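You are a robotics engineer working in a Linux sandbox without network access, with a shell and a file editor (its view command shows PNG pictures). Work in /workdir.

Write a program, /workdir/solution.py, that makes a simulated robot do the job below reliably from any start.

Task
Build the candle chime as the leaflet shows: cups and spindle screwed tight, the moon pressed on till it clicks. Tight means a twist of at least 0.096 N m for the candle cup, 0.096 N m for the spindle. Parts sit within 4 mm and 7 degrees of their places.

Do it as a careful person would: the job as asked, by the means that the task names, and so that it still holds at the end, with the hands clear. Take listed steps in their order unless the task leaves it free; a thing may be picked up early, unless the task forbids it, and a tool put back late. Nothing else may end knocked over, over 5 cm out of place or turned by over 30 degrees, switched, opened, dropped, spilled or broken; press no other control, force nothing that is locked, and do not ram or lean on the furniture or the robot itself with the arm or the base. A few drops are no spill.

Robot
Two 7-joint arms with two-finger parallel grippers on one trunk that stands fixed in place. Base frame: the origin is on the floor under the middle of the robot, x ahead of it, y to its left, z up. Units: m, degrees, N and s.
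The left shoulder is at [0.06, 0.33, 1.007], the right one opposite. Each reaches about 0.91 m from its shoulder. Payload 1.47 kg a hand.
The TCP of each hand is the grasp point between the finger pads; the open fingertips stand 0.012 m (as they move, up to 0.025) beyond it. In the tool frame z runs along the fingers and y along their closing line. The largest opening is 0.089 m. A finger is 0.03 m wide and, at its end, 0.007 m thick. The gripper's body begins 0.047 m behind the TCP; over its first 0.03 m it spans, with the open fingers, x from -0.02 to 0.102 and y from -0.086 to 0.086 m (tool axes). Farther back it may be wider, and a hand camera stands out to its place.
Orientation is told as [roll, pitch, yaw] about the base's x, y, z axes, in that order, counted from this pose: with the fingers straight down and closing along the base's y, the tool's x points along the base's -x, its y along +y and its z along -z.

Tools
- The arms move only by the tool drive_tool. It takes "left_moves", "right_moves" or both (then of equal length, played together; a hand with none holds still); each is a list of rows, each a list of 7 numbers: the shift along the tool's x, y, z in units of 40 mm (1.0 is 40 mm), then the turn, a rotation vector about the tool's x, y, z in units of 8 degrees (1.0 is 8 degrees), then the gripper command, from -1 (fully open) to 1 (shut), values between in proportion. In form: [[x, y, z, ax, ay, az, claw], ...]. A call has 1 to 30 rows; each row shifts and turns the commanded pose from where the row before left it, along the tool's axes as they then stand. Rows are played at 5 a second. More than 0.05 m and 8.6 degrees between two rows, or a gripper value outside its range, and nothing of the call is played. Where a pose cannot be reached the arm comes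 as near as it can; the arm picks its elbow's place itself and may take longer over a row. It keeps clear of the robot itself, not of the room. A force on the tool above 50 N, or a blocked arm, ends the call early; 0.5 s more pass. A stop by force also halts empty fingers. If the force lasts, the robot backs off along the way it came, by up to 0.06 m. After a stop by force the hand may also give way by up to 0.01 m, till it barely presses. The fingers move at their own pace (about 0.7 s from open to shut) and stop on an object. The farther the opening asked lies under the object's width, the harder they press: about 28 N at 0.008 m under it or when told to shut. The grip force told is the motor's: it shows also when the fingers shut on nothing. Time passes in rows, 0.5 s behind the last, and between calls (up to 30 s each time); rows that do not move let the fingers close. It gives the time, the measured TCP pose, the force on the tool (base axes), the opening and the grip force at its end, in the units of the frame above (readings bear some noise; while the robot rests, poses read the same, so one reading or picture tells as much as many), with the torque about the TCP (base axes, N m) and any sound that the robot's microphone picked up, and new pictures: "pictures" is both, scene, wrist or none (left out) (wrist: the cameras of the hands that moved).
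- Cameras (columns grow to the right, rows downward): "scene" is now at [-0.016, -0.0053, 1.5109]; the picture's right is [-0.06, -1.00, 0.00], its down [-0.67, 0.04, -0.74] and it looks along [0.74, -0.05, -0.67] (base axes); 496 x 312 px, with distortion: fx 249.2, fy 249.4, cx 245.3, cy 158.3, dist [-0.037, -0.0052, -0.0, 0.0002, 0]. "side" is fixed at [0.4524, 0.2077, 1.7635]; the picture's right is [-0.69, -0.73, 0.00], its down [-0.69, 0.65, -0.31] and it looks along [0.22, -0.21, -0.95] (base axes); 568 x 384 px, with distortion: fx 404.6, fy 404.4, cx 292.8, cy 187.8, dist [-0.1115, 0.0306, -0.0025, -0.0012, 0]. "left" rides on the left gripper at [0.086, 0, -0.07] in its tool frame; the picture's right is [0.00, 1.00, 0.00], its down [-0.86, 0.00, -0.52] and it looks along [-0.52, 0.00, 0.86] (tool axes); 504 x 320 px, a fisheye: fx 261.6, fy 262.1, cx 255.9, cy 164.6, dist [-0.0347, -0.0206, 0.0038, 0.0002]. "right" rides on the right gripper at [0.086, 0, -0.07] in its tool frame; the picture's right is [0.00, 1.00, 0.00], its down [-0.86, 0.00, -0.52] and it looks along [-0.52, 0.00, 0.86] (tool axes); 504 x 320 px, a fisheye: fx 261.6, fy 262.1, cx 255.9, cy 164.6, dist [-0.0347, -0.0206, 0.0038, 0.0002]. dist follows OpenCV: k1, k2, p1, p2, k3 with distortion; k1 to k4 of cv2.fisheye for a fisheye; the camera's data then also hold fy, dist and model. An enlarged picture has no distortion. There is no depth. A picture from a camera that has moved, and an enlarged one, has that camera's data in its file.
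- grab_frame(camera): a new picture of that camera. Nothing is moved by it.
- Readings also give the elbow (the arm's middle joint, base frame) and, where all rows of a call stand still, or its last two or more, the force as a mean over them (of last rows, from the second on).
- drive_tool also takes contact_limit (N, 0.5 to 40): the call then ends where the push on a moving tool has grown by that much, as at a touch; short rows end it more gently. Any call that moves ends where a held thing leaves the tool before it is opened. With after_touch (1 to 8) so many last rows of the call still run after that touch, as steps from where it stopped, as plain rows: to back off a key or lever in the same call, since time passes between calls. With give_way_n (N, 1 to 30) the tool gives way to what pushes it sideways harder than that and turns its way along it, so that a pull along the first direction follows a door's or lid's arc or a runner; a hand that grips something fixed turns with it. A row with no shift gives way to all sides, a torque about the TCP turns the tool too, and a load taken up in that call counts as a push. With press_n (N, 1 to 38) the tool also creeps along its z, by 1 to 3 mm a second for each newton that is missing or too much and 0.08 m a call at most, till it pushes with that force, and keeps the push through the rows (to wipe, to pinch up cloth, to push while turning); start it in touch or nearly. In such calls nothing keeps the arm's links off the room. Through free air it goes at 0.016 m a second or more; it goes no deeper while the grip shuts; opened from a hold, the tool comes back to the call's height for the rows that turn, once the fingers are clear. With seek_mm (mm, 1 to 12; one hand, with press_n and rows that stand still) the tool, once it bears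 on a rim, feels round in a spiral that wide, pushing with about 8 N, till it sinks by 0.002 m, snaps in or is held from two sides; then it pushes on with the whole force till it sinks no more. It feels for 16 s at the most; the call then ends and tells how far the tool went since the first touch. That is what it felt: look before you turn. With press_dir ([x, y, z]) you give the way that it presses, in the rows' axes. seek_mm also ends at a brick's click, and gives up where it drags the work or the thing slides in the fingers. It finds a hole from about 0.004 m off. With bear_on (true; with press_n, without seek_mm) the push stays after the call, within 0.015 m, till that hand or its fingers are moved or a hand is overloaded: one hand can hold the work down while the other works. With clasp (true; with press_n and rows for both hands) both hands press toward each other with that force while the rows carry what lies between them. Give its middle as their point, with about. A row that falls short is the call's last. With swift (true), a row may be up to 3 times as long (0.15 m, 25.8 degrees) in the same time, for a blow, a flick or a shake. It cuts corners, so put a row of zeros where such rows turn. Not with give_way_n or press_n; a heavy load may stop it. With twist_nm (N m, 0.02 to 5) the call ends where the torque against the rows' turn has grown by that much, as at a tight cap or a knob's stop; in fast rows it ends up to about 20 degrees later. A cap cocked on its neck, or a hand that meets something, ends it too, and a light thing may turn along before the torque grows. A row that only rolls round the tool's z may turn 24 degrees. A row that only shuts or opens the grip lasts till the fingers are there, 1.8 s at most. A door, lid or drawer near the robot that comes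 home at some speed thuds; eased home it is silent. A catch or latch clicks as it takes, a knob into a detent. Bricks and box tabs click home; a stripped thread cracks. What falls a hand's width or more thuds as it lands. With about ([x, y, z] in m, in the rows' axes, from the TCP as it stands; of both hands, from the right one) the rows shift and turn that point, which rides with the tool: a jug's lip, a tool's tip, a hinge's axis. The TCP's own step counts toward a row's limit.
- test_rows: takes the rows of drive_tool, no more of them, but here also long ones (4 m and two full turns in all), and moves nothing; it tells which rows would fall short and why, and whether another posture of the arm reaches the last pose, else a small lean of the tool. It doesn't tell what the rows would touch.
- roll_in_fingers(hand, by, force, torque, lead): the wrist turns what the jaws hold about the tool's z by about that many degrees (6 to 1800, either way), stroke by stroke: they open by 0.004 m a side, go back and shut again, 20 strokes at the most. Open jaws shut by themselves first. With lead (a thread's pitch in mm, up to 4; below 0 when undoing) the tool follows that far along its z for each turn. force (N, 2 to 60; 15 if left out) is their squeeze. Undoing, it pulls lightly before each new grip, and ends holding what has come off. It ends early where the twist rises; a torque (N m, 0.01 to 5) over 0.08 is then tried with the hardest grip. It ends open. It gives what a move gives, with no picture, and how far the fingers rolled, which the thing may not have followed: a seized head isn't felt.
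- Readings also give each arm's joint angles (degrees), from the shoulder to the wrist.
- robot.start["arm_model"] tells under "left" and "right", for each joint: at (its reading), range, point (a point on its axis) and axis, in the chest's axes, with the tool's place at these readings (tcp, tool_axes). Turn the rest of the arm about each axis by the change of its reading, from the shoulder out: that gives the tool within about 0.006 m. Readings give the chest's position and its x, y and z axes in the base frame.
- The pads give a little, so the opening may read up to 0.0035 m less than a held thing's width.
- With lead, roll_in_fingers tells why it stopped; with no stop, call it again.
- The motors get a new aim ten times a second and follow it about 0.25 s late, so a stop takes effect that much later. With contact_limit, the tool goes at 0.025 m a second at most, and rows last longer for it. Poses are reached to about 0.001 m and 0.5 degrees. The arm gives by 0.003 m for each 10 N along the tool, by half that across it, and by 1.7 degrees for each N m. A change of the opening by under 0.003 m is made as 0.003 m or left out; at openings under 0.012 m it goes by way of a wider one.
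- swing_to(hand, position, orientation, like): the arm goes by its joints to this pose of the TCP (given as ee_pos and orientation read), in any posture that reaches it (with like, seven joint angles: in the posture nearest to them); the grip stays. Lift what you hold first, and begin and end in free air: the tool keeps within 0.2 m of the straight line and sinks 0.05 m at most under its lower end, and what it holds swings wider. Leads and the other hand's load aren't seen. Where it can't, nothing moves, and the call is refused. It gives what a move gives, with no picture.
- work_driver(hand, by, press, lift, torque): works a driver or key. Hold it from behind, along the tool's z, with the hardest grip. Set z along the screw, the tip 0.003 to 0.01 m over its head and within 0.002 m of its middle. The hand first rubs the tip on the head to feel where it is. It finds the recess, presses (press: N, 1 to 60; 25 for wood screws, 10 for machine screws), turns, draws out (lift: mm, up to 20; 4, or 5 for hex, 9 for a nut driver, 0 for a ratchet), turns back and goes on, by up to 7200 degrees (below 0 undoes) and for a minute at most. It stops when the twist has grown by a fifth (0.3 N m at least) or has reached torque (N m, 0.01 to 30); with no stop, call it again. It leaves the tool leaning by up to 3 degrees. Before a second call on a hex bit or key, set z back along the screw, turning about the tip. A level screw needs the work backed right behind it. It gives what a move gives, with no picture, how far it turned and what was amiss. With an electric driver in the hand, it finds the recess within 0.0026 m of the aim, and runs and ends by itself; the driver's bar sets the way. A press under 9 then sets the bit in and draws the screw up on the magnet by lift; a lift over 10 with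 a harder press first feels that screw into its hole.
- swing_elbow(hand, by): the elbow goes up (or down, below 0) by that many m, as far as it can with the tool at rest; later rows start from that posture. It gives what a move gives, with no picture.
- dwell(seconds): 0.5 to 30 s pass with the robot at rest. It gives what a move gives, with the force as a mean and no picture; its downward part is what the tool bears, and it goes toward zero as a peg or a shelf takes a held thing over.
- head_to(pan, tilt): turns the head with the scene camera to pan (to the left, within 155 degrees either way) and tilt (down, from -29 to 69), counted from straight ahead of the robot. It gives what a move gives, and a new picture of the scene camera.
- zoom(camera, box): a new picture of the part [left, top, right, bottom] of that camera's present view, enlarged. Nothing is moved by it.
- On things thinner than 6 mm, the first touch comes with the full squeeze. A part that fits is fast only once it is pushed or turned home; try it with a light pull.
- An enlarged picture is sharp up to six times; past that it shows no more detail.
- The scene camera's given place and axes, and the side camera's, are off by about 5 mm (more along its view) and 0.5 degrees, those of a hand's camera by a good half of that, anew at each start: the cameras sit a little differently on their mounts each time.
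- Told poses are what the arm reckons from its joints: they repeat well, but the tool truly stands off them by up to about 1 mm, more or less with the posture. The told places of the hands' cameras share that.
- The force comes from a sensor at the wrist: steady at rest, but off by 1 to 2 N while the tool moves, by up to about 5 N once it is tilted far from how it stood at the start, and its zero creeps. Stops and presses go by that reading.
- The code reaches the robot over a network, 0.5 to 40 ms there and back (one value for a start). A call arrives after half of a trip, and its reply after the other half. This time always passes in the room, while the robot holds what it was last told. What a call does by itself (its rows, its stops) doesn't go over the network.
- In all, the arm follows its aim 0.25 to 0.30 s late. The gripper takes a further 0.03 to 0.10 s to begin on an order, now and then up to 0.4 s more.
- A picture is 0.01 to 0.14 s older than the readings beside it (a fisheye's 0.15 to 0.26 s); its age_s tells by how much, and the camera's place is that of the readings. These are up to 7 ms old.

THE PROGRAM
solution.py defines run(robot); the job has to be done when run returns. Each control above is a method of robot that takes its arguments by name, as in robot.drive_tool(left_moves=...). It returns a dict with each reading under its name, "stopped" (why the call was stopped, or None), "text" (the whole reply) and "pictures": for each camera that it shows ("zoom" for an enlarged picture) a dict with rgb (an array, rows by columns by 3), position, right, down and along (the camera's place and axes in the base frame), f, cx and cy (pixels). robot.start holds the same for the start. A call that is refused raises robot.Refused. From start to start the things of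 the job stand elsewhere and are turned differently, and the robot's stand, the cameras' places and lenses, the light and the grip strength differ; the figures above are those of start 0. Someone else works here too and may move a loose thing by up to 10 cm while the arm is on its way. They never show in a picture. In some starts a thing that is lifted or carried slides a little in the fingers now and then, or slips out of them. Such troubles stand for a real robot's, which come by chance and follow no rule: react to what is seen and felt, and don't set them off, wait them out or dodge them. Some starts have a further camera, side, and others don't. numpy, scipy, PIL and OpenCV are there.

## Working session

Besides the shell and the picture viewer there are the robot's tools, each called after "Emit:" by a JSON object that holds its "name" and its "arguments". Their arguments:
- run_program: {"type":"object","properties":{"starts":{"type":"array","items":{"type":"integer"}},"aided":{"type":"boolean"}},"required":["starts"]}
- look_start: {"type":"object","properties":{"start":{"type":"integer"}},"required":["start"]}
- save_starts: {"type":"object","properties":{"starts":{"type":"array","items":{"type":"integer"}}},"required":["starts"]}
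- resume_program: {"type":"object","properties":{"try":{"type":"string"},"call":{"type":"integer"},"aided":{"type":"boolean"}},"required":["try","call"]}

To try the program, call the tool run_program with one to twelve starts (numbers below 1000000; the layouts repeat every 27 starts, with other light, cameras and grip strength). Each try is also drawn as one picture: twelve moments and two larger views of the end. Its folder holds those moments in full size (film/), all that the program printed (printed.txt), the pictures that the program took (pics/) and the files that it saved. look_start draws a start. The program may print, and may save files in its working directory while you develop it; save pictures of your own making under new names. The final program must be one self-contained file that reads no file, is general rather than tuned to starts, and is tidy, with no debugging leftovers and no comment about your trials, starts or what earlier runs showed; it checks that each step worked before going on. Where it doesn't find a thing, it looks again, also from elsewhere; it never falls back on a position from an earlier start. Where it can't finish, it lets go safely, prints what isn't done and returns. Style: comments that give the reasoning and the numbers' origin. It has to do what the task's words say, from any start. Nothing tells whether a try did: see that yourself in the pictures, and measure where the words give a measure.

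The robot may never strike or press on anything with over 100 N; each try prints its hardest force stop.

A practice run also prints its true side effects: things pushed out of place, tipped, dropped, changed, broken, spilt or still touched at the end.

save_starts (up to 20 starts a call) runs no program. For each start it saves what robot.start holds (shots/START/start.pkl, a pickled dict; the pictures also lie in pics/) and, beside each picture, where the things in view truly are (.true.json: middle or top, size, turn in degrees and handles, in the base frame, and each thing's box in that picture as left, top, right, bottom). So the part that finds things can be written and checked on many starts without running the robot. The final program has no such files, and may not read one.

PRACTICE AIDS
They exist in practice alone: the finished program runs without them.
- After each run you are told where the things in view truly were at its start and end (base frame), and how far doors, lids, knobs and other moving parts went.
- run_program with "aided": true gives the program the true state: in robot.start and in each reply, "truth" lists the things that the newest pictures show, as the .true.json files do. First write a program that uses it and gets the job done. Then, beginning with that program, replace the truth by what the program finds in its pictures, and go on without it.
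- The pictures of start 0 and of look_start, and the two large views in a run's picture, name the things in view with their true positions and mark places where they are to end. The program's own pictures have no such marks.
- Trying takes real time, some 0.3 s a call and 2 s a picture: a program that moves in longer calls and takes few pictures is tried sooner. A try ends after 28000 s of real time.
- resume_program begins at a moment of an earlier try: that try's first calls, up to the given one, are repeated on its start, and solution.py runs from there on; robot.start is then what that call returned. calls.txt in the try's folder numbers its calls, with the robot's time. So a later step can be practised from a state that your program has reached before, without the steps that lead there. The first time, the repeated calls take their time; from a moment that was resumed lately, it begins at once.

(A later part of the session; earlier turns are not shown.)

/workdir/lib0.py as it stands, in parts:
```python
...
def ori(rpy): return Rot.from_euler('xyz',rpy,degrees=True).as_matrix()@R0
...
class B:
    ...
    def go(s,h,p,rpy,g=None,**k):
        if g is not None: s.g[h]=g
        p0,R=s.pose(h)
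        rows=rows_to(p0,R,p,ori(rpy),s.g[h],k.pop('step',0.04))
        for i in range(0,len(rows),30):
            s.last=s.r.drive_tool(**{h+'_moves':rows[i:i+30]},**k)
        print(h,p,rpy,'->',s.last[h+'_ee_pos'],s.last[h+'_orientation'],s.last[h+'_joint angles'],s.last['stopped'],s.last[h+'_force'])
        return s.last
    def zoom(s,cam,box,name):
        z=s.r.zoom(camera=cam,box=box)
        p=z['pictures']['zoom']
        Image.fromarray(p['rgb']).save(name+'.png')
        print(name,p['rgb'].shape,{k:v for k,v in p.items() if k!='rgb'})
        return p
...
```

```bash
cd /workdir; ls -R runs/002_start0; cat runs/002_start0/printed.txt | cut -c1-1500 | head -40; cat runs/002_start0/calls.txt
cat > mont.py <<'E'
import sys
from PIL import Image
# usage: mont.py out cols scale files...
out,cols,sc=sys.argv[1],int(sys.argv[2]),float(sys.argv[3])
ims=[Image.open(f).convert('RGB') for f in sys.argv[4:]]
ims=[i.resize((int(i.width*sc),int(i.height*sc)),Image.LANCZOS) for i in ims]
W=max(i.width for i in ims);H=max(i.height for i in ims)
o=Image.new('RGB',(W*cols,H*((len(ims)+cols-1)//cols)))
for k,i in enumerate(ims): o.paste(i,(k%cols*W,k//cols*H))
o.save(out)
E
```

```text
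runs/002_start0:
calls.txt
film
film.png
leaf.png
leaf1.png
leaf2.png
pics
printed.txt
r0.png
r1.png
r2.png
r3.png
s0.png
solution.py
tray.png

runs/002_start0/film:
00_0s.png
01_0s.png
02_0s.png
03_4s.png
04_4s.png
05_4s.png
06_4s.png
07_4s.png
08_4s.png
09_8s.png
10_8s.png
11_8s.png

runs/002_start0/pics:
000_left.json
000_left.png
000_right.json
000_right.png
000_scene.json
000_scene.png
000_side.json
000_side.png
003_scene.json
003_scene.png
004_zoom.json
004_zoom.png
005_zoom.json
005_zoom.png
006_zoom.json
006_zoom.png
007_zoom.json
007_zoom.png
009_right.json
009_right.png
010_zoom.json
010_zoom.png
011_zoom.json
011_zoom.png
012_zoom.json
012_zoom.png
[{'name': 'chime candle', 'centre': [0.587, 0.29, 0.798], 'size': [0.012, 0.012, 0.095], 'yaw': -90.0, 'tilt': 0, 'foot_top_z': [0.751, 0.846]}, {'name': 'chime candle', 'centre': [0.637, 0.29, 0.798], 'size': [0.012, 0.012, 0.095], 'yaw': -90.0, 'tilt': 0, 'foot_top_z': [0.751, 0.846]}, {'name': 'chime candle', 'centre': [0.687, 0.29, 0.798], 'size': [0.012, 0.012, 0.095], 'yaw': -90.0, 'tilt': 0, 'foot_top_z': [0.751, 0.846]}, {'name': 'chime candle', 'centre': [0.737, 0.29, 0.798], 'size': [0.012, 0.012, 0.095], 'yaw': -90.0, 'tilt': 0, 'foot_top_z': [0.751, 0.846]}, {'name': 'chime column', 'centre': [0.667, 0.22, 0.819], 'size': [0.022, 0.022, 0.135], 'yaw': -90.0, 'tilt': 0, 'foot_top_z': [0.751, 0.886]}, {'name': 'bell bar', 'centre': [0.837, -0.04, 0.776], 'size': [0.124, 0.02, 0.034], 'yaw': -90.0, 'tilt': 0, 'foot_top_z': [0.759, 0.793]}, {'name': 'dome bell', 'centre': [0.742, 0.109, 0.757], 'size': [0.036, 0.034, 0.017], 'yaw': -17.0, 'tilt': 0, 'foot_top_z': [0.749, 0.766]}, {'name': 'dome bell', 'centre': [0.513, -0.139, 0.748], 'size': [0.036, 0.034, 0.017], 'yaw': 46.0, 'tilt': 0, 'foot_top_z': [0.74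, 0.757]}, {'name': 'star carrier', 'centre': [0.782, -0.255, 0.769], 'size': [0.148, 0.13, 0.016], 'yaw': -90.0, 'tilt': 0, 'foot_top_z': [0.761, 0.777]}, {'name': 'star striker', 'centre': [0.582, -0.375, 0.8], 'size': [0.029, 0.012, 0.095], 'yaw': -105.0, 'tilt': 0, 'foot_top_z': [0.753, 0.848]}, {'name': 'star striker', 'centre': [0.642, -0.375, 0.8], 'size': [
right [0.4, -0.45, 1.05] [0, 0, 0] -> [0.3998, -0.4501, 1.0502] [0.2, -0.1, 0.1] [40.6, -36.6, -45.1, 124.5, -25.0, 83.7, -175.5] None [0.0, 0.0, 0.1]
t: 2.3
left_ee_pos: [0.3976, 0.2379, 1.0611]
left_orientation: [0.0, -0.1, 0.1]
left_force: [0.2, 0.2, 0.4]
left_torque: [-0.02, 0.01, 0.0]
left_width: 0.0887
left_gripper_force: 0.1
left_joint angles: [35.8, -26.5, -16.2, 125.7, -7.3, 79.9, -157.4]
left_elbow: [-0.0011, 0.3922, 1.292]
right_ee_pos: [0.3998, -0.4501, 1.0502]
right_orientation: [0.2, -0.1, 0.1]
right_force: [0.0, 0.0, 0.1]
right_torque: [0.01, 0.01, -0.01]
right_width: 0.0887
right_gripper_force: 0.0
right_joint angles: [40.6, -36.6, -45.1, 124.5, -25.0, 83.7, -175.5]
right_elbow: [-0.026, -0.4532, 1.264]
right joints allow a turn about the tool's z of: [360.0, -50.0]
chest position: [0.0, 0.0003, 1.0072]
chest axes: [[1.0, 0.0, 0.0], [0.0, 1.0, -0.0001], [0.0, 0.0001, 1.0]]
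head pan, tilt: [-3.5, 42.1]
dict_keys(['stopped', 'text', 't', 'left_ee_pos', 'left_orientation', 'left_force', 'left_torque', 'left_width', 'left_gripper_force', 'left_joint angles', 'left_elbow', 'right_ee_pos', 'right_orientation', 'right_force', 'right_torque', 'right_width', 'right_gripper_force', 'right_joint angles', 'right_elbow', "right joints allow a turn about the tool's z of", 'chest position', 'chest axes', 'head pan, tilt', 'truth', 'pictures'])
left [0.4, 0.45, 1.05] [0, 0, 0] -> [0.3998, 0.4493, 1.0496] [-0.1, 0.0, 0.0] [40.6, -36.5, -45.0, 124.6, -24.9, 83.6, -175.3] None [-0.1, -0.2, 0.2]
leaf (312, 496, 3) {'position': array([-0.016 , -0.0051,  1.5109]), 'right': array([-6.100e-02, -9.981e-01,  1.000e-04]), 'down': array([-0.6687,  0.0408, -0.7424]), 'along': array([ 0.7411, -0.0454, -0.6699]), 'f': 855.8, 'cx': 266.4, 'cy': 305.5, 'age_s': 0.031}
leaf1 (312, 496, 3) {'position': array([-0.016 , -0.0053,  1.5109]), 'right': array([-0.0611, -0.9981,  0.    ]), 'down': array([-0.6687,  0.0409, -0.7424]), 'along': array([ 0.7411, -0.0453, -0.6699]), 'f': 1534.7, 'cx': 460.8, 'cy': 516.3, 'age_s': 0.054}
leaf2 (312, 496, 3) {'position': array([-0.0159, -0.0052,  1.5109]), 'right': array([-0.0611, -0.9981,  0.    ]), 'down': array([-0.6687,  0.0409, -0.7424]), 'along': array([ 0.741 , -0.0454, -0.6699]), 'f': 1537.4, 'cx': 88.0, 'cy': 516.7, 'age_s': 0.054}
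tray (312, 496, 3) {'position': array([-0.016 , -0.0052,  1.5109]), 'right': array([-0.0611, -0.9981,  0.    ]), 'down': array([-0.6687,  0.0409, -0.7424]), 'along': array([ 0.7411, -0.0454, -0.6699]), 'f': 582.7, 'cx': 248.7, 'cy': 104.3, 'age_s': 0.055}
right [0.68, -0.04, 1.0] [0, -30, 0] -> [0.6796, -0.0398, 0.9988] [-0.1, -29.8, 0.1] [58.3, 27.5, -36.7, 91.7, 3.5, 38.9, -153.7] None [0.2, 0.6, 0.0]
r1 (504, 504, 3) {'position': array([ 0.57  , -0.0385,  1.0177]), 'right': array([-2.3e-03,  1.0e+00, -6.0e-04]), 'down': array([0.4837, 0.0016, 0.8753]), 'along': array([ 0.8753,  0.0017, -0.4837]), 'f': 549.5, 'cx': 254.3, 'cy': 264.2, 'age_s': 0.242}
r2 (504, 504, 3) {'position': array([ 0.5702, -0.0394,  1.0179]), 'right': array([-1.2e-03,  1.0e+00, -9.0e-04]), 'down': array([0.483 , 0.0013, 0.8756]), 'along': array([ 8.756e-01,  6.000e-04, -4.830e-01]), 'f': 1077.4, 'cx': 486.3, 'cy': 412.1, 'age_s': 0.256}
r3 (504, 504, 3) {'position': array([ 0.5702, -0.0392,  1.0182]), 'right': array([-1.5e-03,  1.0e+00, -3.0e-04]), 'down': array([0.4829, 0.001 , 0.8757]), 'along': array([ 0.8757,  0.0012, -0.4829]), 'f': 1081.0, 'cx': 25.4, 'cy': 412.0, 'age_s': 0.247}
1 2.3 s drive_tool
2 4.1 s drive_tool
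3 4.1 s grab_frame
4 4.2 s zoom
5 4.3 s zoom
6 4.4 s zoom
7 4.5 s zoom
8 7.8 s drive_tool
9 7.8 s grab_frame
10 7.9 s zoom
11 8.1 s zoom
12 8.3 s zoom
```

```bash
cd /workdir; R=runs/002_start0; python3 mont.py pics/m.png 2 1.8 $R/leaf1.png $R/leaf2.png $R/tray.png $R/r0.png; python3 -c "
from PIL import Image
R='runs/002_start0/'
o=Image.new('RGB',(1512,504))
for k,n in enumerate(['r1','r3','r2']): o.paste(Image.open(R+n+'.png').rotate(180),(504*k,0))
o.save('pics/m2.png')"
```

```text
(no output)
```

View /workdir/pics/m.png

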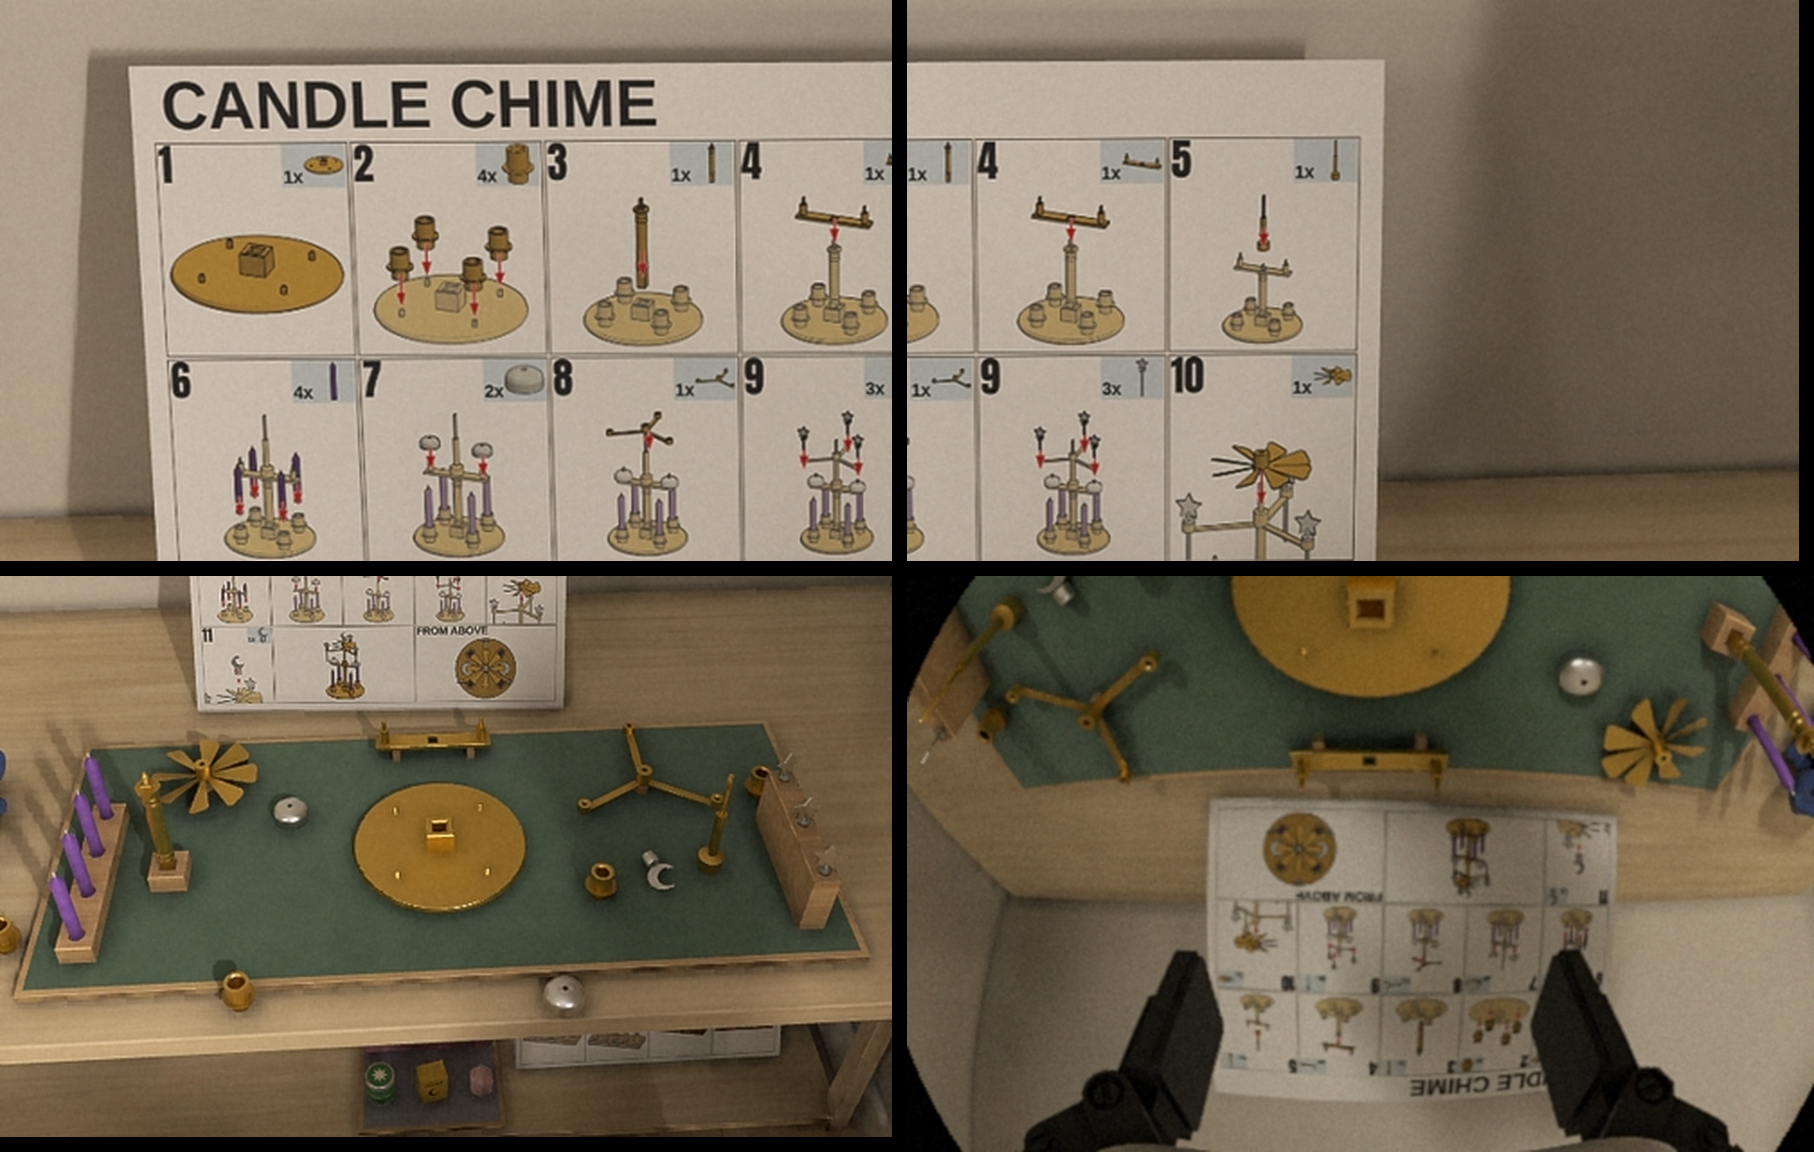

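View /workdir/pics/m2.png

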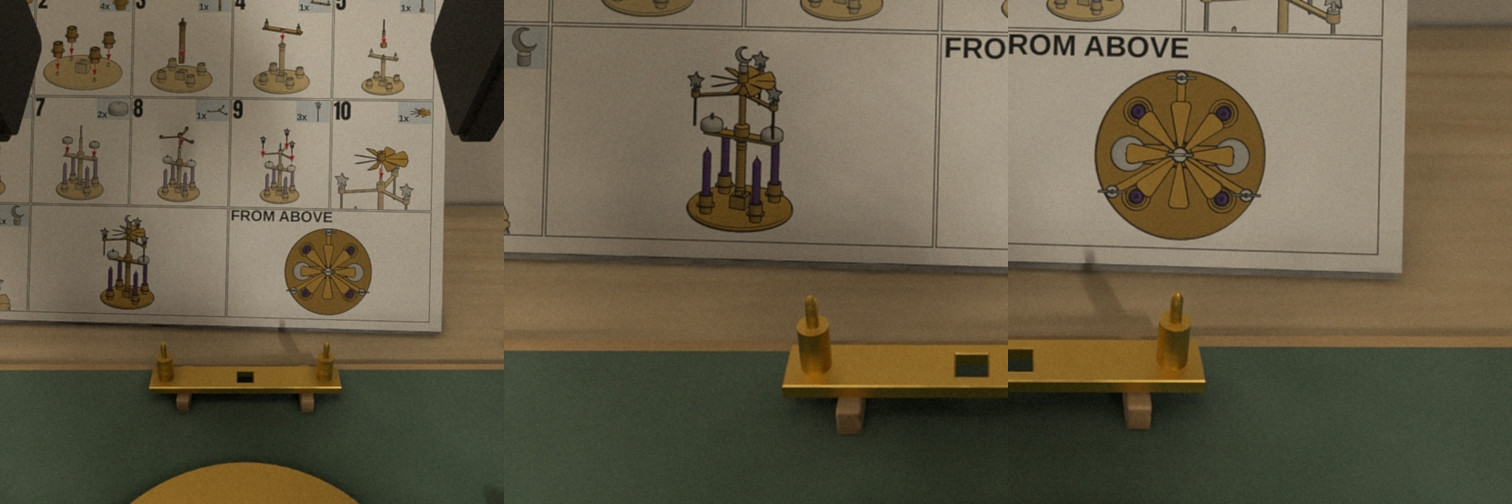

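```bash
cd /workdir; cat >> lib0.py <<'E'
def project(c,P):
    P=np.atleast_2d(np.array(P,float))-c['position']
    q=np.stack([P@c['right'],P@c['down'],P@c['along']],1)
    K=np.array([[c['f'],0,c['cx']],[0,c.get('fy',c['f']),c['cy']],[0,0,1.]])
    m=c.get('model')
    if m=='fisheye':
        return cv2.fisheye.projectPoints(q[None],np.zeros(3),np.zeros(3),K,np.array(c['dist'],float))[0][0]
    d=np.array(c['dist'],float) if m else np.zeros(5)
    return cv2.projectPoints(q,np.zeros(3),np.zeros(3),K,d)[0][:,0]
def zoom_at(b,h,P,half,name,c=None):
    if c is None: c=b.r.grab_frame(camera=h)['pictures'][h]
    u,v=project(c,P)[0]
    H,W=c['rgb'].shape[:2]
    box=[int(max(0,u-half)),int(max(0,v-half)),int(min(W,u+half)),int(min(H,v+half))]
    z=b.r.zoom(camera=h,box=box)
    p=z['pictures']['zoom']
    Image.fromarray(p['rgb']).save(name+'.png')
    import pickle
    pickle.dump({'pic':p,'pos':z.get(h+'_ee_pos'),'ori':z.get(h+'_orientation')},open(name+'.pkl','wb'))
    print(name,box,[t for t in z.get('truth',[])])
    return c
CAMP=np.array([0.086,0,-0.07]);CAMA=np.array([-0.5164,0,0.8564])
def view(b,h,P,dist,rpy):
    R=ori(rpy)
    p=np.array(P)-R@(CAMP+CAMA*dist)
    b.go(h,list(np.round(p,4)),rpy)
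E
cat > ex.py <<'E'
def run(robot):
    b=B(robot)
    b.go('left',[0.40,0.35,1.05],[0,0,0])
    h='right'
    for name,P,d,rpy,half in [('base',[0.68,-0.04,0.76],0.25,[0,0,0],100),('moon',[0.63,-0.25,0.755],0.29,[0,0,0],42),('cup',[0.63,-0.2,0.76],0.29,[0,0,0],42),
        ('spindle',[0.66,-0.30,0.8],0.25,[0,-15,0],70),('carrier',[0.782,-0.255,0.769],0.27,[0,0,0],84),('bar',[0.837,-0.04,0.776],0.25,[0,0,0],75),
        ('strk',[0.642,-0.375,0.82],0.25,[0,-15,-50],90),('strk2',[0.582,-0.375,0.83],0.2,[0,-15,0],42),('bell',[0.513,-0.139,0.748],0.24,[0,0,0],42)]:
        view(b,h,P,d,rpy)
        zoom_at(b,h,P,half,name)
    b.go('right',[0.40,-0.35,1.05],[0,0,0])
    h='left'
    for name,P,d,rpy,half in [('column',[0.667,0.22,0.82],0.27,[0,-20,0],75),('coltop',[0.667,0.22,0.875],0.2,[0,-10,0],42),('vane',[0.792,0.2,0.771],0.3,[0,0,0],56),('candle',[0.587,0.29,0.8],0.25,[0,-20,0],60)]:
        view(b,h,P,d,rpy)
        zoom_at(b,h,P,half,name)
E
cat lib0.py ex.py > solution.py
```

```text
(no output)
```

Emit:
{"name": "run_program", "arguments": {"starts": [0], "aided": true}}

```text
start 0: the program ran to its end; ended at 33 s after 41 calls; force stops 0; side effects: none; picture: runs/003_start0/film.png
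truly, at the start (base frame, m): chime candle middle [0.587, 0.29, 0.798], turned -90.0 degrees; chime candle middle [0.637, 0.29, 0.798], turned -90.0 degrees; chime candle middle [0.687, 0.29, 0.798], turned -90.0 degrees; chime candle middle [0.737, 0.29, 0.798], turned -90.0 degrees; chime column middle [0.667, 0.22, 0.819], turned -90.0 degrees; bell bar middle [0.837, -0.04, 0.776], turned -90.0 degrees; dome bell middle [0.742, 0.109, 0.757], turned -17.0 degrees; dome bell middle [0.513, -0.139, 0.748], turned 46.0 degrees; star carrier middle [0.782, -0.255, 0.769], turned -90.0 degrees; star striker middle [0.582, -0.375, 0.8], turned -105.0 degrees; star striker middle [0.642, -0.375, 0.8], turned -85.0 degrees; star striker middle [0.702, -0.375, 0.8], turned -65.0 degrees; vane wheel middle [0.792, 0.2, 0.771], turned -90.0 degrees; candle cup middle [0.6, 0.361, 0.755], turned 58.0 degrees; candle cup middle [0.526, 0.143, 0.755], turned -19.0 degrees; candle cup middle [0.748, -0.374, 0.764], turned 23.0 degrees
truly, at the end (base frame, m): chime candle middle [0.587, 0.29, 0.798], turned -90.0 degrees; chime candle middle [0.637, 0.29, 0.798], turned -90.0 degrees; chime candle middle [0.687, 0.29, 0.798], turned -90.0 degrees; chime candle middle [0.737, 0.29, 0.798], turned -90.0 degrees; chime column middle [0.667, 0.22, 0.819], turned -90.0 degrees; bell bar middle [0.837, -0.04, 0.776], turned -90.0 degrees; dome bell middle [0.742, 0.109, 0.757], turned -17.0 degrees; dome bell middle [0.513, -0.139, 0.748], turned 46.0 degrees; star carrier middle [0.782, -0.255, 0.769], turned -90.0 degrees; star striker middle [0.582, -0.375, 0.8], turned -105.0 degrees; star striker middle [0.642, -0.375, 0.8], turned -85.0 degrees; star striker middle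 [0.702, -0.375, 0.8], turned -65.0 degrees; vane wheel middle [0.792, 0.2, 0.771], turned -90.0 degrees; candle cup middle [0.6, 0.361, 0.755], turned 58.0 degrees; candle cup middle [0.526, 0.143, 0.755], turned -19.0 degrees; candle cup middle [0.748, -0.374, 0.764], turned 23.0 degrees
p.float64(0.4972), np.float64(0.29), np.float64(0.9207)] [0, -20, 0] -> [0.4975, 0.291, 0.9217] [0.0, -20.0, -0.1] [27.3, -14.9, -22.3, 146.5, -15.3, 28.2, -163.1] None [-0.1, 0.1, 0.3]
candle [195, 104, 315, 224] [{'name': 'chime candle', 'centre': [0.587, 0.29, 0.798], 'size': [0.012, 0.012, 0.095], 'yaw': -90.0, 'tilt': 0, 'foot_top_z': [0.751, 0.846]}, {'name': 'chime candle', 'centre': [0.637, 0.29, 0.798], 'size': [0.012, 0.012, 0.095], 'yaw': -90.0, 'tilt': 0, 'foot_top_z': [0.751, 0.846]}, {'name': 'chime candle', 'centre': [0.687, 0.29, 0.798], 'size': [0.012, 0.012, 0.095], 'yaw': -90.0, 'tilt': 0, 'foot_top_z': [0.751, 0.846]}, {'name': 'chime candle', 'centre': [0.737, 0.29, 0.798], 'size': [0.012, 0.012, 0.095], 'yaw': -90.0, 'tilt': 0, 'foot_top_z': [0.751, 0.846]}, {'name': 'chime column', 'centre': [0.667, 0.22, 0.819], 'size': [0.022, 0.022, 0.135], 'yaw': -90.0, 'tilt': 0, 'foot_top_z': [0.751, 0.886]}, {'name': 'bell bar', 'centre': [0.837, -0.04, 0.776], 'size': [0.124, 0.02, 0.034], 'yaw': -90.0, 'tilt': 0, 'foot_top_z': [0.759, 0.793]}, {'name': 'dome bell', 'centre': [0.742, 0.109, 0.757], 'size': [0.036, 0.034, 0.017], 'yaw': -17.0, 'tilt': 0, 'foot_top_z': [0.749, 0.766]}, {'name': 'dome bell', 'centre': [0.513, -0.139, 0.748], 'size': [0.036, 0.034, 0.017], 'yaw': 46.0, 'tilt': 0, 'foot_top_z': [0.74, 0.757]}, {'name': 'star carrier', 'centre': [0.782, -0.255, 0.769], 'size': [0.148, 0.13, 0.016], 'yaw': -90.0, 'tilt': 0, 'foot_top_z': [0.761, 0.777]}, {'name':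 'star striker', 'centre': [0.582, -0.375, 0.8], 'size': [0.029, 0.012, 0.095], 'yaw': -105.0, 'tilt': 0, 'foot_top_z': [0.753, 0.848]}, {'name': 'star striker', 'centre': [0.642, -0.375, 0.8], 'size': [0.029, 0.012, 0.095], 'yaw': -85.0, 'tilt': 0, 'foot_top_z': [0.753, 0.848]}, {'name': 'star striker', 'centre': [0.702, -0.375, 0.8], 'size': [0.029, 0.012, 0.095], 'yaw': -65.0, 'tilt': 0, 'foot_top_z': [0.753, 0.848]}, {'name': 'vane wheel', 'centre': [0.792, 0.2, 0.771], 'size': [0.108, 0.108, 0.021], 'yaw': -90.0, 'tilt': 0, 'foot_top_z': [0.761, 0.782]}, {'name': 'candle cup', 'centre': [0.6, 0.361, 0.755], 'size': [0.029, 0.029, 0.031], 'yaw': 58.0, 'tilt': 0, 'foot_top_z': [0.74, 0.771]}, {'name': 'candle cup', 'centre': [0.526, 0.143, 0.755], 'size': [0.029, 0.029, 0.031], 'yaw': -19.0, 'tilt': 0, 'foot_top_z': [0.74, 0.771]}, {'name': 'candle cup', 'centre': [0.748, -0.374, 0.764], 'size': [0.029, 0.029, 0.031], 'yaw': 23.0, 'tilt': 0, 'foot_top_z': [0.749, 0.78]}]
```

```bash
cd /workdir; R=runs/003_start0; grep -o "'name': '[a-z ]*'" $R/printed.txt | sort | uniq -c; python3 -c "
from PIL import Image
R='runs/003_start0/'
for out,names in (('m',['base','moon','cup','spindle','carrier','bar']),('m2',['strk','strk2','bell','column','coltop','vane'])):
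  o=Image.new('RGB',(1512,1008))
  for k,n in enumerate(names): o.paste(Image.open(R+n+'.png').rotate(180),(504*(k%3),504*(k//3)))
  o.save('pics/%s.png'%out)"
```

```text
     13 'name': 'bell bar'
     43 'name': 'candle cup'
     52 'name': 'chime candle'
     13 'name': 'chime column'
     26 'name': 'dome bell'
     13 'name': 'star carrier'
     35 'name': 'star striker'
     13 'name': 'vane wheel'
```

View /workdir/pics/m.png

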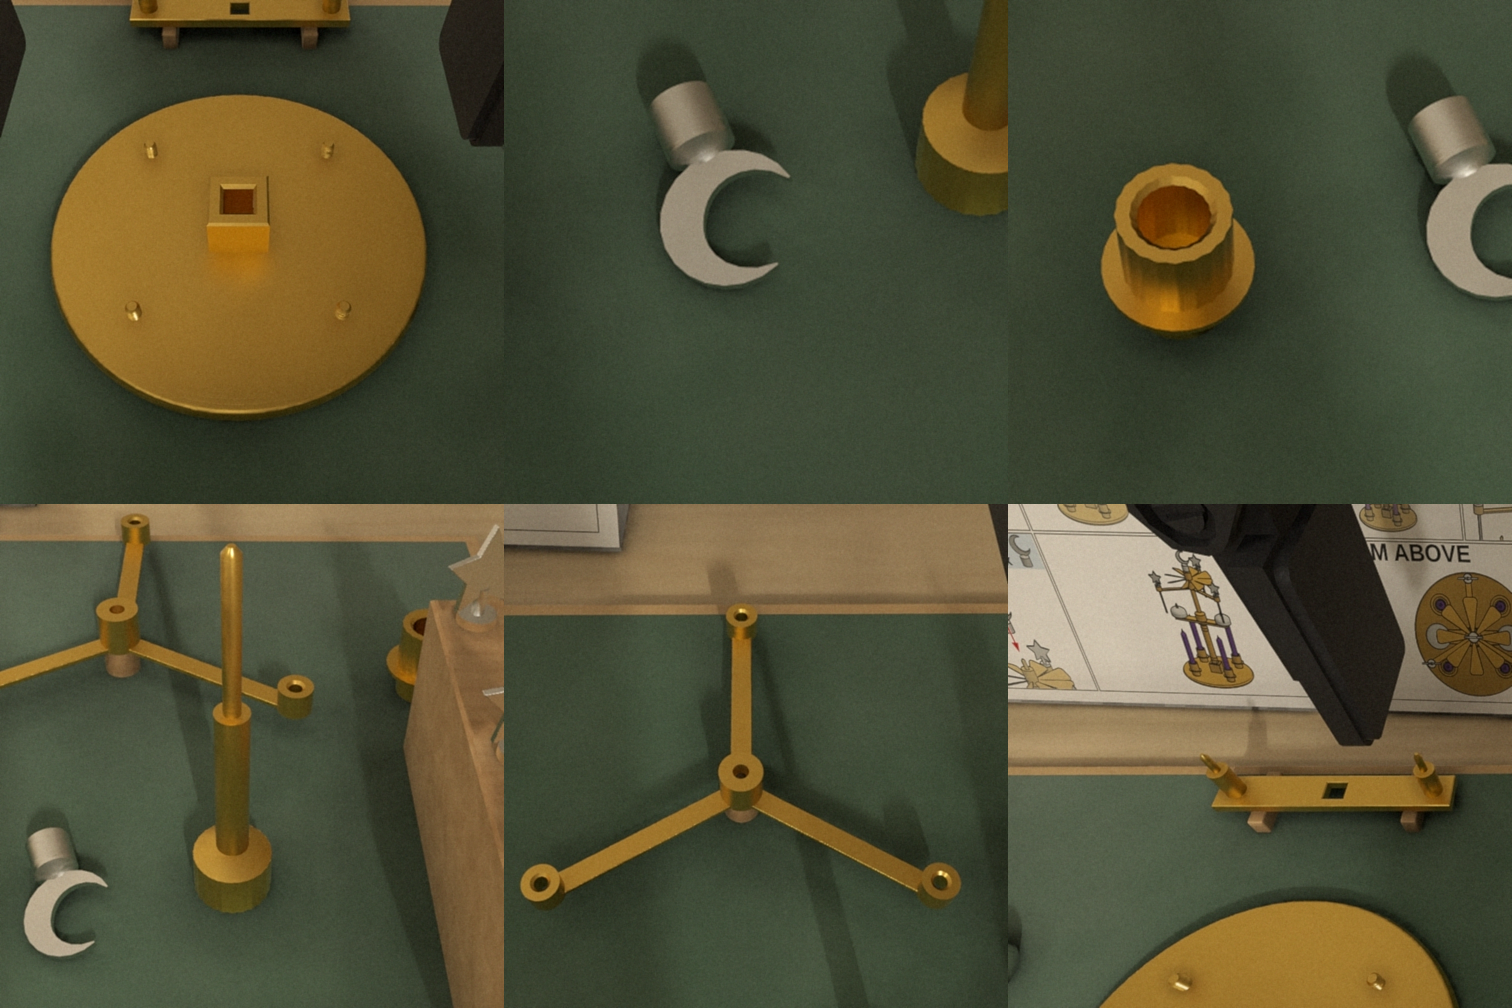

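View /workdir/pics/m2.png

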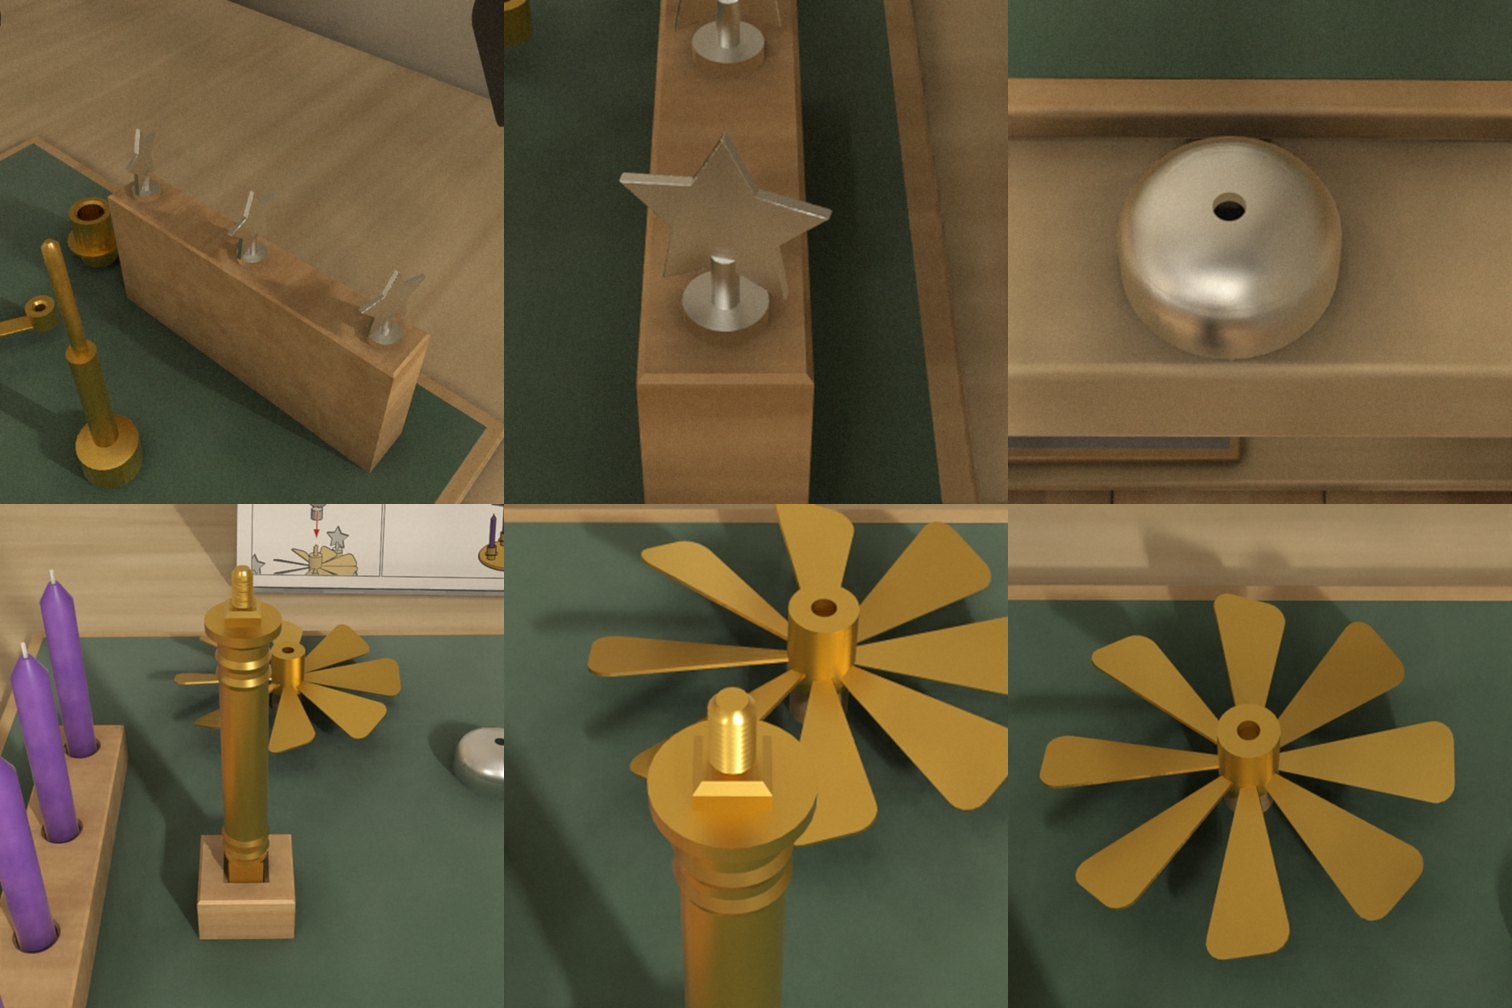

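```bash
cd /workdir; python3 - <<'E'
import json,glob,pickle
for s in range(14):
    seen={}
    for f in sorted(glob.glob(f'shots/{s}/pics/*.true.json')):
        for t in json.load(open(f))['things']:
            seen[(t['name'],tuple(t['centre']))]=t
    d=pickle.load(open(f'shots/{s}/start.pkl','rb'))
    print(s,list(d['pictures']),d['left_ee_pos'],d['right_ee_pos'],d['head pan, tilt'],d['chest position'],d['pictures']['scene']['position'],d['pictures']['scene']['f'],d['pictures']['right']['f'],d['pictures']['right']['rgb'].shape)
    print('    ',[(k[0].split()[-1],k[1],t['yaw'],t['tilt']) if k[0] in('bell bar',) else (k[0].split()[-1],k[1],t['tilt']) for k,t in sorted(seen.items()) if k[0] not in('chime candle','star striker','vane wheel','star carrier','chime column')])
E
cat > ex.py <<'E'
def run(robot):
    b=B(robot)
    b.go('right',[0.35,-0.45,1.05],[0,0,0])
    b.go('left',[0.35,0.45,1.05],[0,0,0])
    c=robot.head_to(pan=0,tilt=47)['pictures']['scene']
    uv=project(c,[[0.48,0.48,0.74],[0.48,-0.52,0.74],[0.92,0.48,0.74],[0.92,-0.52,0.74]])
    b.zoom('scene',[int(uv[:,0].min()),int(uv[:,1].min()),int(uv[:,0].max()),int(uv[:,1].max())],'tray')
E
cat lib0.py ex.py > solution.py
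```

```text
0 ['scene', 'right', 'left', 'side'] [0.3976, 0.2376, 1.0612] [0.4464, -0.1226, 1.0443] [-3.5, 42.1] [0.0, 0.0002, 1.0072] [-0.016  -0.0053  1.5109] 249.2 261.6 (320, 504, 3)
     [('bar', (0.837, -0.04, 0.776), -90.0, 0), ('cup', (0.526, 0.143, 0.755), 0), ('cup', (0.6, 0.361, 0.755), 0), ('cup', (0.748, -0.374, 0.764), 0), ('bell', (0.513, -0.139, 0.748), 0), ('bell', (0.742, 0.109, 0.757), 0)]
1 ['scene', 'right', 'left', 'side'] [0.3263, 0.6291, 1.0705] [0.4461, -0.1227, 1.0547] [-5.6, 47.5] [0.0001, -0.0001, 1.007] [-0.0208 -0.0081  1.503 ] 242.2 261.6 (320, 504, 3)
     [('bar', (0.837, -0.04, 0.776), -90.0, 0), ('cup', (0.563, -0.165, 0.764), 0), ('cup', (0.637, -0.182, 0.764), 0), ('cup', (0.823, 0.29, 0.764), 0), ('bell', (0.524, -0.114, 0.754), 18), ('bell', (0.576, 0.14, 0.757), 0)]
2 ['scene', 'right', 'left', 'side'] [0.3861, 0.255, 1.0949] [0.4512, -0.1026, 1.0349] [-1.4, 48.7] [-0.0001, -0.0, 1.007] [-0.0215 -0.002   1.5011] 240.7 261.6 (320, 504, 3)
     [('bar', (0.837, 0.01, 0.776), -90.0, 0), ('cup', (0.536, 0.399, 0.755), 0), ('cup', (0.577, -0.213, 0.764), 0), ('cup', (0.695, 0.149, 0.764), 0), ('bell', (0.509, 0.262, 0.748), 0), ('bell', (0.527, -0.104, 0.754), 21)]
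3 ['scene', 'right', 'left', 'side'] [0.3443, 0.6123, 1.0907] [0.4397, -0.1445, 0.9941] [1.8, 48.8] [-0.0001, -0.0, 1.0071] [-0.0216  0.0025  1.5011] 255.7 261.6 (320, 504, 3)
     [('bar', (0.837, -0.04, 0.776), -90.0, 0), ('cup', (0.515, -0.051, 0.755), 0), ('cup', (0.55, 0.321, 0.764), 0), ('cup', (0.729, 0.115, 0.764), 0), ('bell', (0.529, -0.159, 0.755), 24), ('bell', (0.616, -0.206, 0.757), 0)]
4 ['scene', 'right', 'left', 'side'] [0.4076, 0.2196, 1.0936] [0.3747, -0.1148, 1.0942] [2.5, 48.7] [-0.0, -0.0002, 1.007] [-0.0216  0.0035  1.5013] 240.2 261.6 (320, 504, 3)
     [('bar', (0.837, -0.04, 0.776), -90.0, 0), ('cup', (0.509, -0.156, 0.755), 0), ('cup', (0.516, 0.132, 0.755), 0), ('cup', (0.544, 0.401, 0.755), 0), ('cup', (0.66, -0.222, 0.764), 0), ('bell', (0.507, 0.042, 0.748), 0), ('bell', (0.663, 0.148, 0.757), 0)]
5 ['scene', 'right', 'left', 'side'] [0.5574, 0.3505, 1.036] [0.4345, -0.1592, 1.0022] [-1.2, 48.4] [0.0001, -0.0, 1.0069] [-0.0213 -0.0017  1.5016] 239.4 261.6 (320, 504, 3)
     [('bar', (0.837, -0.04, 0.776), -90.0, 0), ('cup', (0.648, 0.337, 0.764), 0), ('cup', (0.671, -0.199, 0.764), 0), ('cup', (0.673, 0.165, 0.764), 0), ('bell', (0.528, 0.104, 0.755), 22), ('bell', (0.593, 0.091, 0.757), 0)]
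6 ['scene', 'right', 'left', 'side'] [0.3432, 0.6138, 1.0947] [0.4336, -0.1616, 1.0199] [-3.4, 47.9] [-0.0001, -0.0, 1.0072] [-0.0209 -0.0049  1.5023] 242.0 261.6 (320, 504, 3)
     [('bar', (0.837, -0.04, 0.776), -90.0, 0), ('cup', (0.54, -0.208, 0.764), 0), ('cup', (0.609, 0.097, 0.764), 0), ('cup', (0.73, 0.337, 0.764), 0), ('bell', (0.51, -0.348, 0.748), 0), ('bell', (0.702, 0.097, 0.757), 0)]
7 ['scene', 'right', 'left', 'side'] [0.384, 0.2587, 1.0948] [0.2956, -0.5052, 1.0884] [-1.1, 49.9] [0.0, 0.0001, 1.007] [-0.0226 -0.0015  1.4996] 224.4 261.6 (320, 504, 3)
     [('bar', (0.837, 0.01, 0.776), -90.0, 0), ('cup', (0.509, 0.246, 0.755), 0), ('cup', (0.553, -0.138, 0.764), 0), ('cup', (0.602, 0.432, 0.755), 0), ('bell', (0.523, -0.261, 0.753), 17), ('bell', (0.678, 0.175, 0.757), 0)]
8 ['scene', 'right', 'left', 'side'] [0.4748, 0.638, 1.029] [0.4092, -0.2855, 1.0951] [-12.7, 48.1] [0.0001, -0.0, 1.0069] [-0.0229 -0.0178  1.502 ] 261.1 261.6 (320, 504, 3)
     [('bar', (0.837, -0.14, 0.776), -90.0, 0), ('cup', (0.603, -0.374, 0.764), 0), ('cup', (0.681, -0.277, 0.764), 0), ('cup', (0.685, 0.05, 0.764), 0), ('cup', (0.728, 0.269, 0.755), 0), ('bell', (0.527, -0.366, 0.754), 21), ('bell', (0.717, -0.008, 0.757), 0)]
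9 ['scene', 'right', 'left', 'side'] [0.4273, 0.1775, 1.0002] [0.4189, -0.1968, 1.0109] [-8.0, 47.7] [-0.0001, 0.0, 1.0072] [-0.0214 -0.0113  1.5027] 227.4 261.6 (320, 504, 3)
     [('bar', (0.837, -0.14, 0.776), -90.0, 0), ('cup', (0.659, 0.293, 0.755), 0), ('cup', (0.66, -0.345, 0.764), 0), ('cup', (0.705, 0.052, 0.764), 0), ('bell', (0.524, -0.267, 0.754), 19), ('bell', (0.569, -0.003, 0.757), 0)]
10 ['scene', 'right', 'left', 'side'] [0.4048, 0.2246, 1.0748] [0.3567, -0.5987, 1.0622] [1.0, 49.7] [-0.0, -0.0, 1.007] [-2.2500e-02  1.4000e-03  1.4998e+00] 246.6 261.6 (320, 504, 3)
     [('bar', (0.837, -0.04, 0.776), -90.0, 0), ('cup', (0.511, -0.014, 0.755), 0), ('cup', (0.556, -0.248, 0.764), 0), ('cup', (0.622, 0.228, 0.764), 0), ('bell', (0.551, -0.177, 0.757), 0), ('bell', (0.617, -0.175, 0.757), 0)]
11 ['scene', 'right', 'left', 'side'] [0.347, 0.6091, 1.0121] [0.3588, -0.5965, 1.0566] [2.4, 54.2] [0.0001, -0.0001, 1.007] [-0.027   0.0031  1.4937] 233.1 261.6 (320, 504, 3)
     [('bar', (0.837, -0.04, 0.776), -90.0, 0), ('cup', (0.511, 0.196, 0.755), 0), ('cup', (0.512, -0.331, 0.755), 0), ('cup', (0.514, -0.131, 0.755), 0), ('cup', (0.77, 0.373, 0.755), 0), ('bell', (0.607, -0.159, 0.757), 0), ('bell', (0.745, 0.098, 0.757), 0)]
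12 ['scene', 'right', 'left', 'side'] [0.3872, 0.2535, 1.0518] [0.2938, -0.5076, 1.0404] [3.7, 49.2] [0.0001, 0.0, 1.0069] [-0.0221  0.0052  1.5006] 228.8 261.6 (320, 504, 3)
     [('bar', (0.837, 0.01, 0.776), -90.0, 0), ('cup', (0.516, 0.033, 0.755), 0), ('cup', (0.66, -0.124, 0.764), 0), ('cup', (0.79, 0.344, 0.764), 0), ('bell', (0.521, -0.16, 0.753), 16), ('bell', (0.569, 0.164, 0.757), 0)]
13 ['scene', 'right', 'left', 'side'] [0.4762, 0.6349, 1.0382] [0.4297, -0.2562, 1.0504] [-13.0, 39.2] [0.0, 0.0, 1.007] [-0.016  -0.0199  1.5153] 241.9 261.6 (320, 504, 3)
     [('bar', (0.837, -0.14, 0.776), -90.0, 0), ('cup', (0.503, -0.395, 0.753), 102), ('cup', (0.507, -0.061, 0.755), 0), ('cup', (0.6, -0.39, 0.764), 0), ('cup', (0.706, 0.236, 0.764), 0), ('bell', (0.515, -0.255, 0.748), 0), ('bell', (0.688, 0.045, 0.757), 0)]
```

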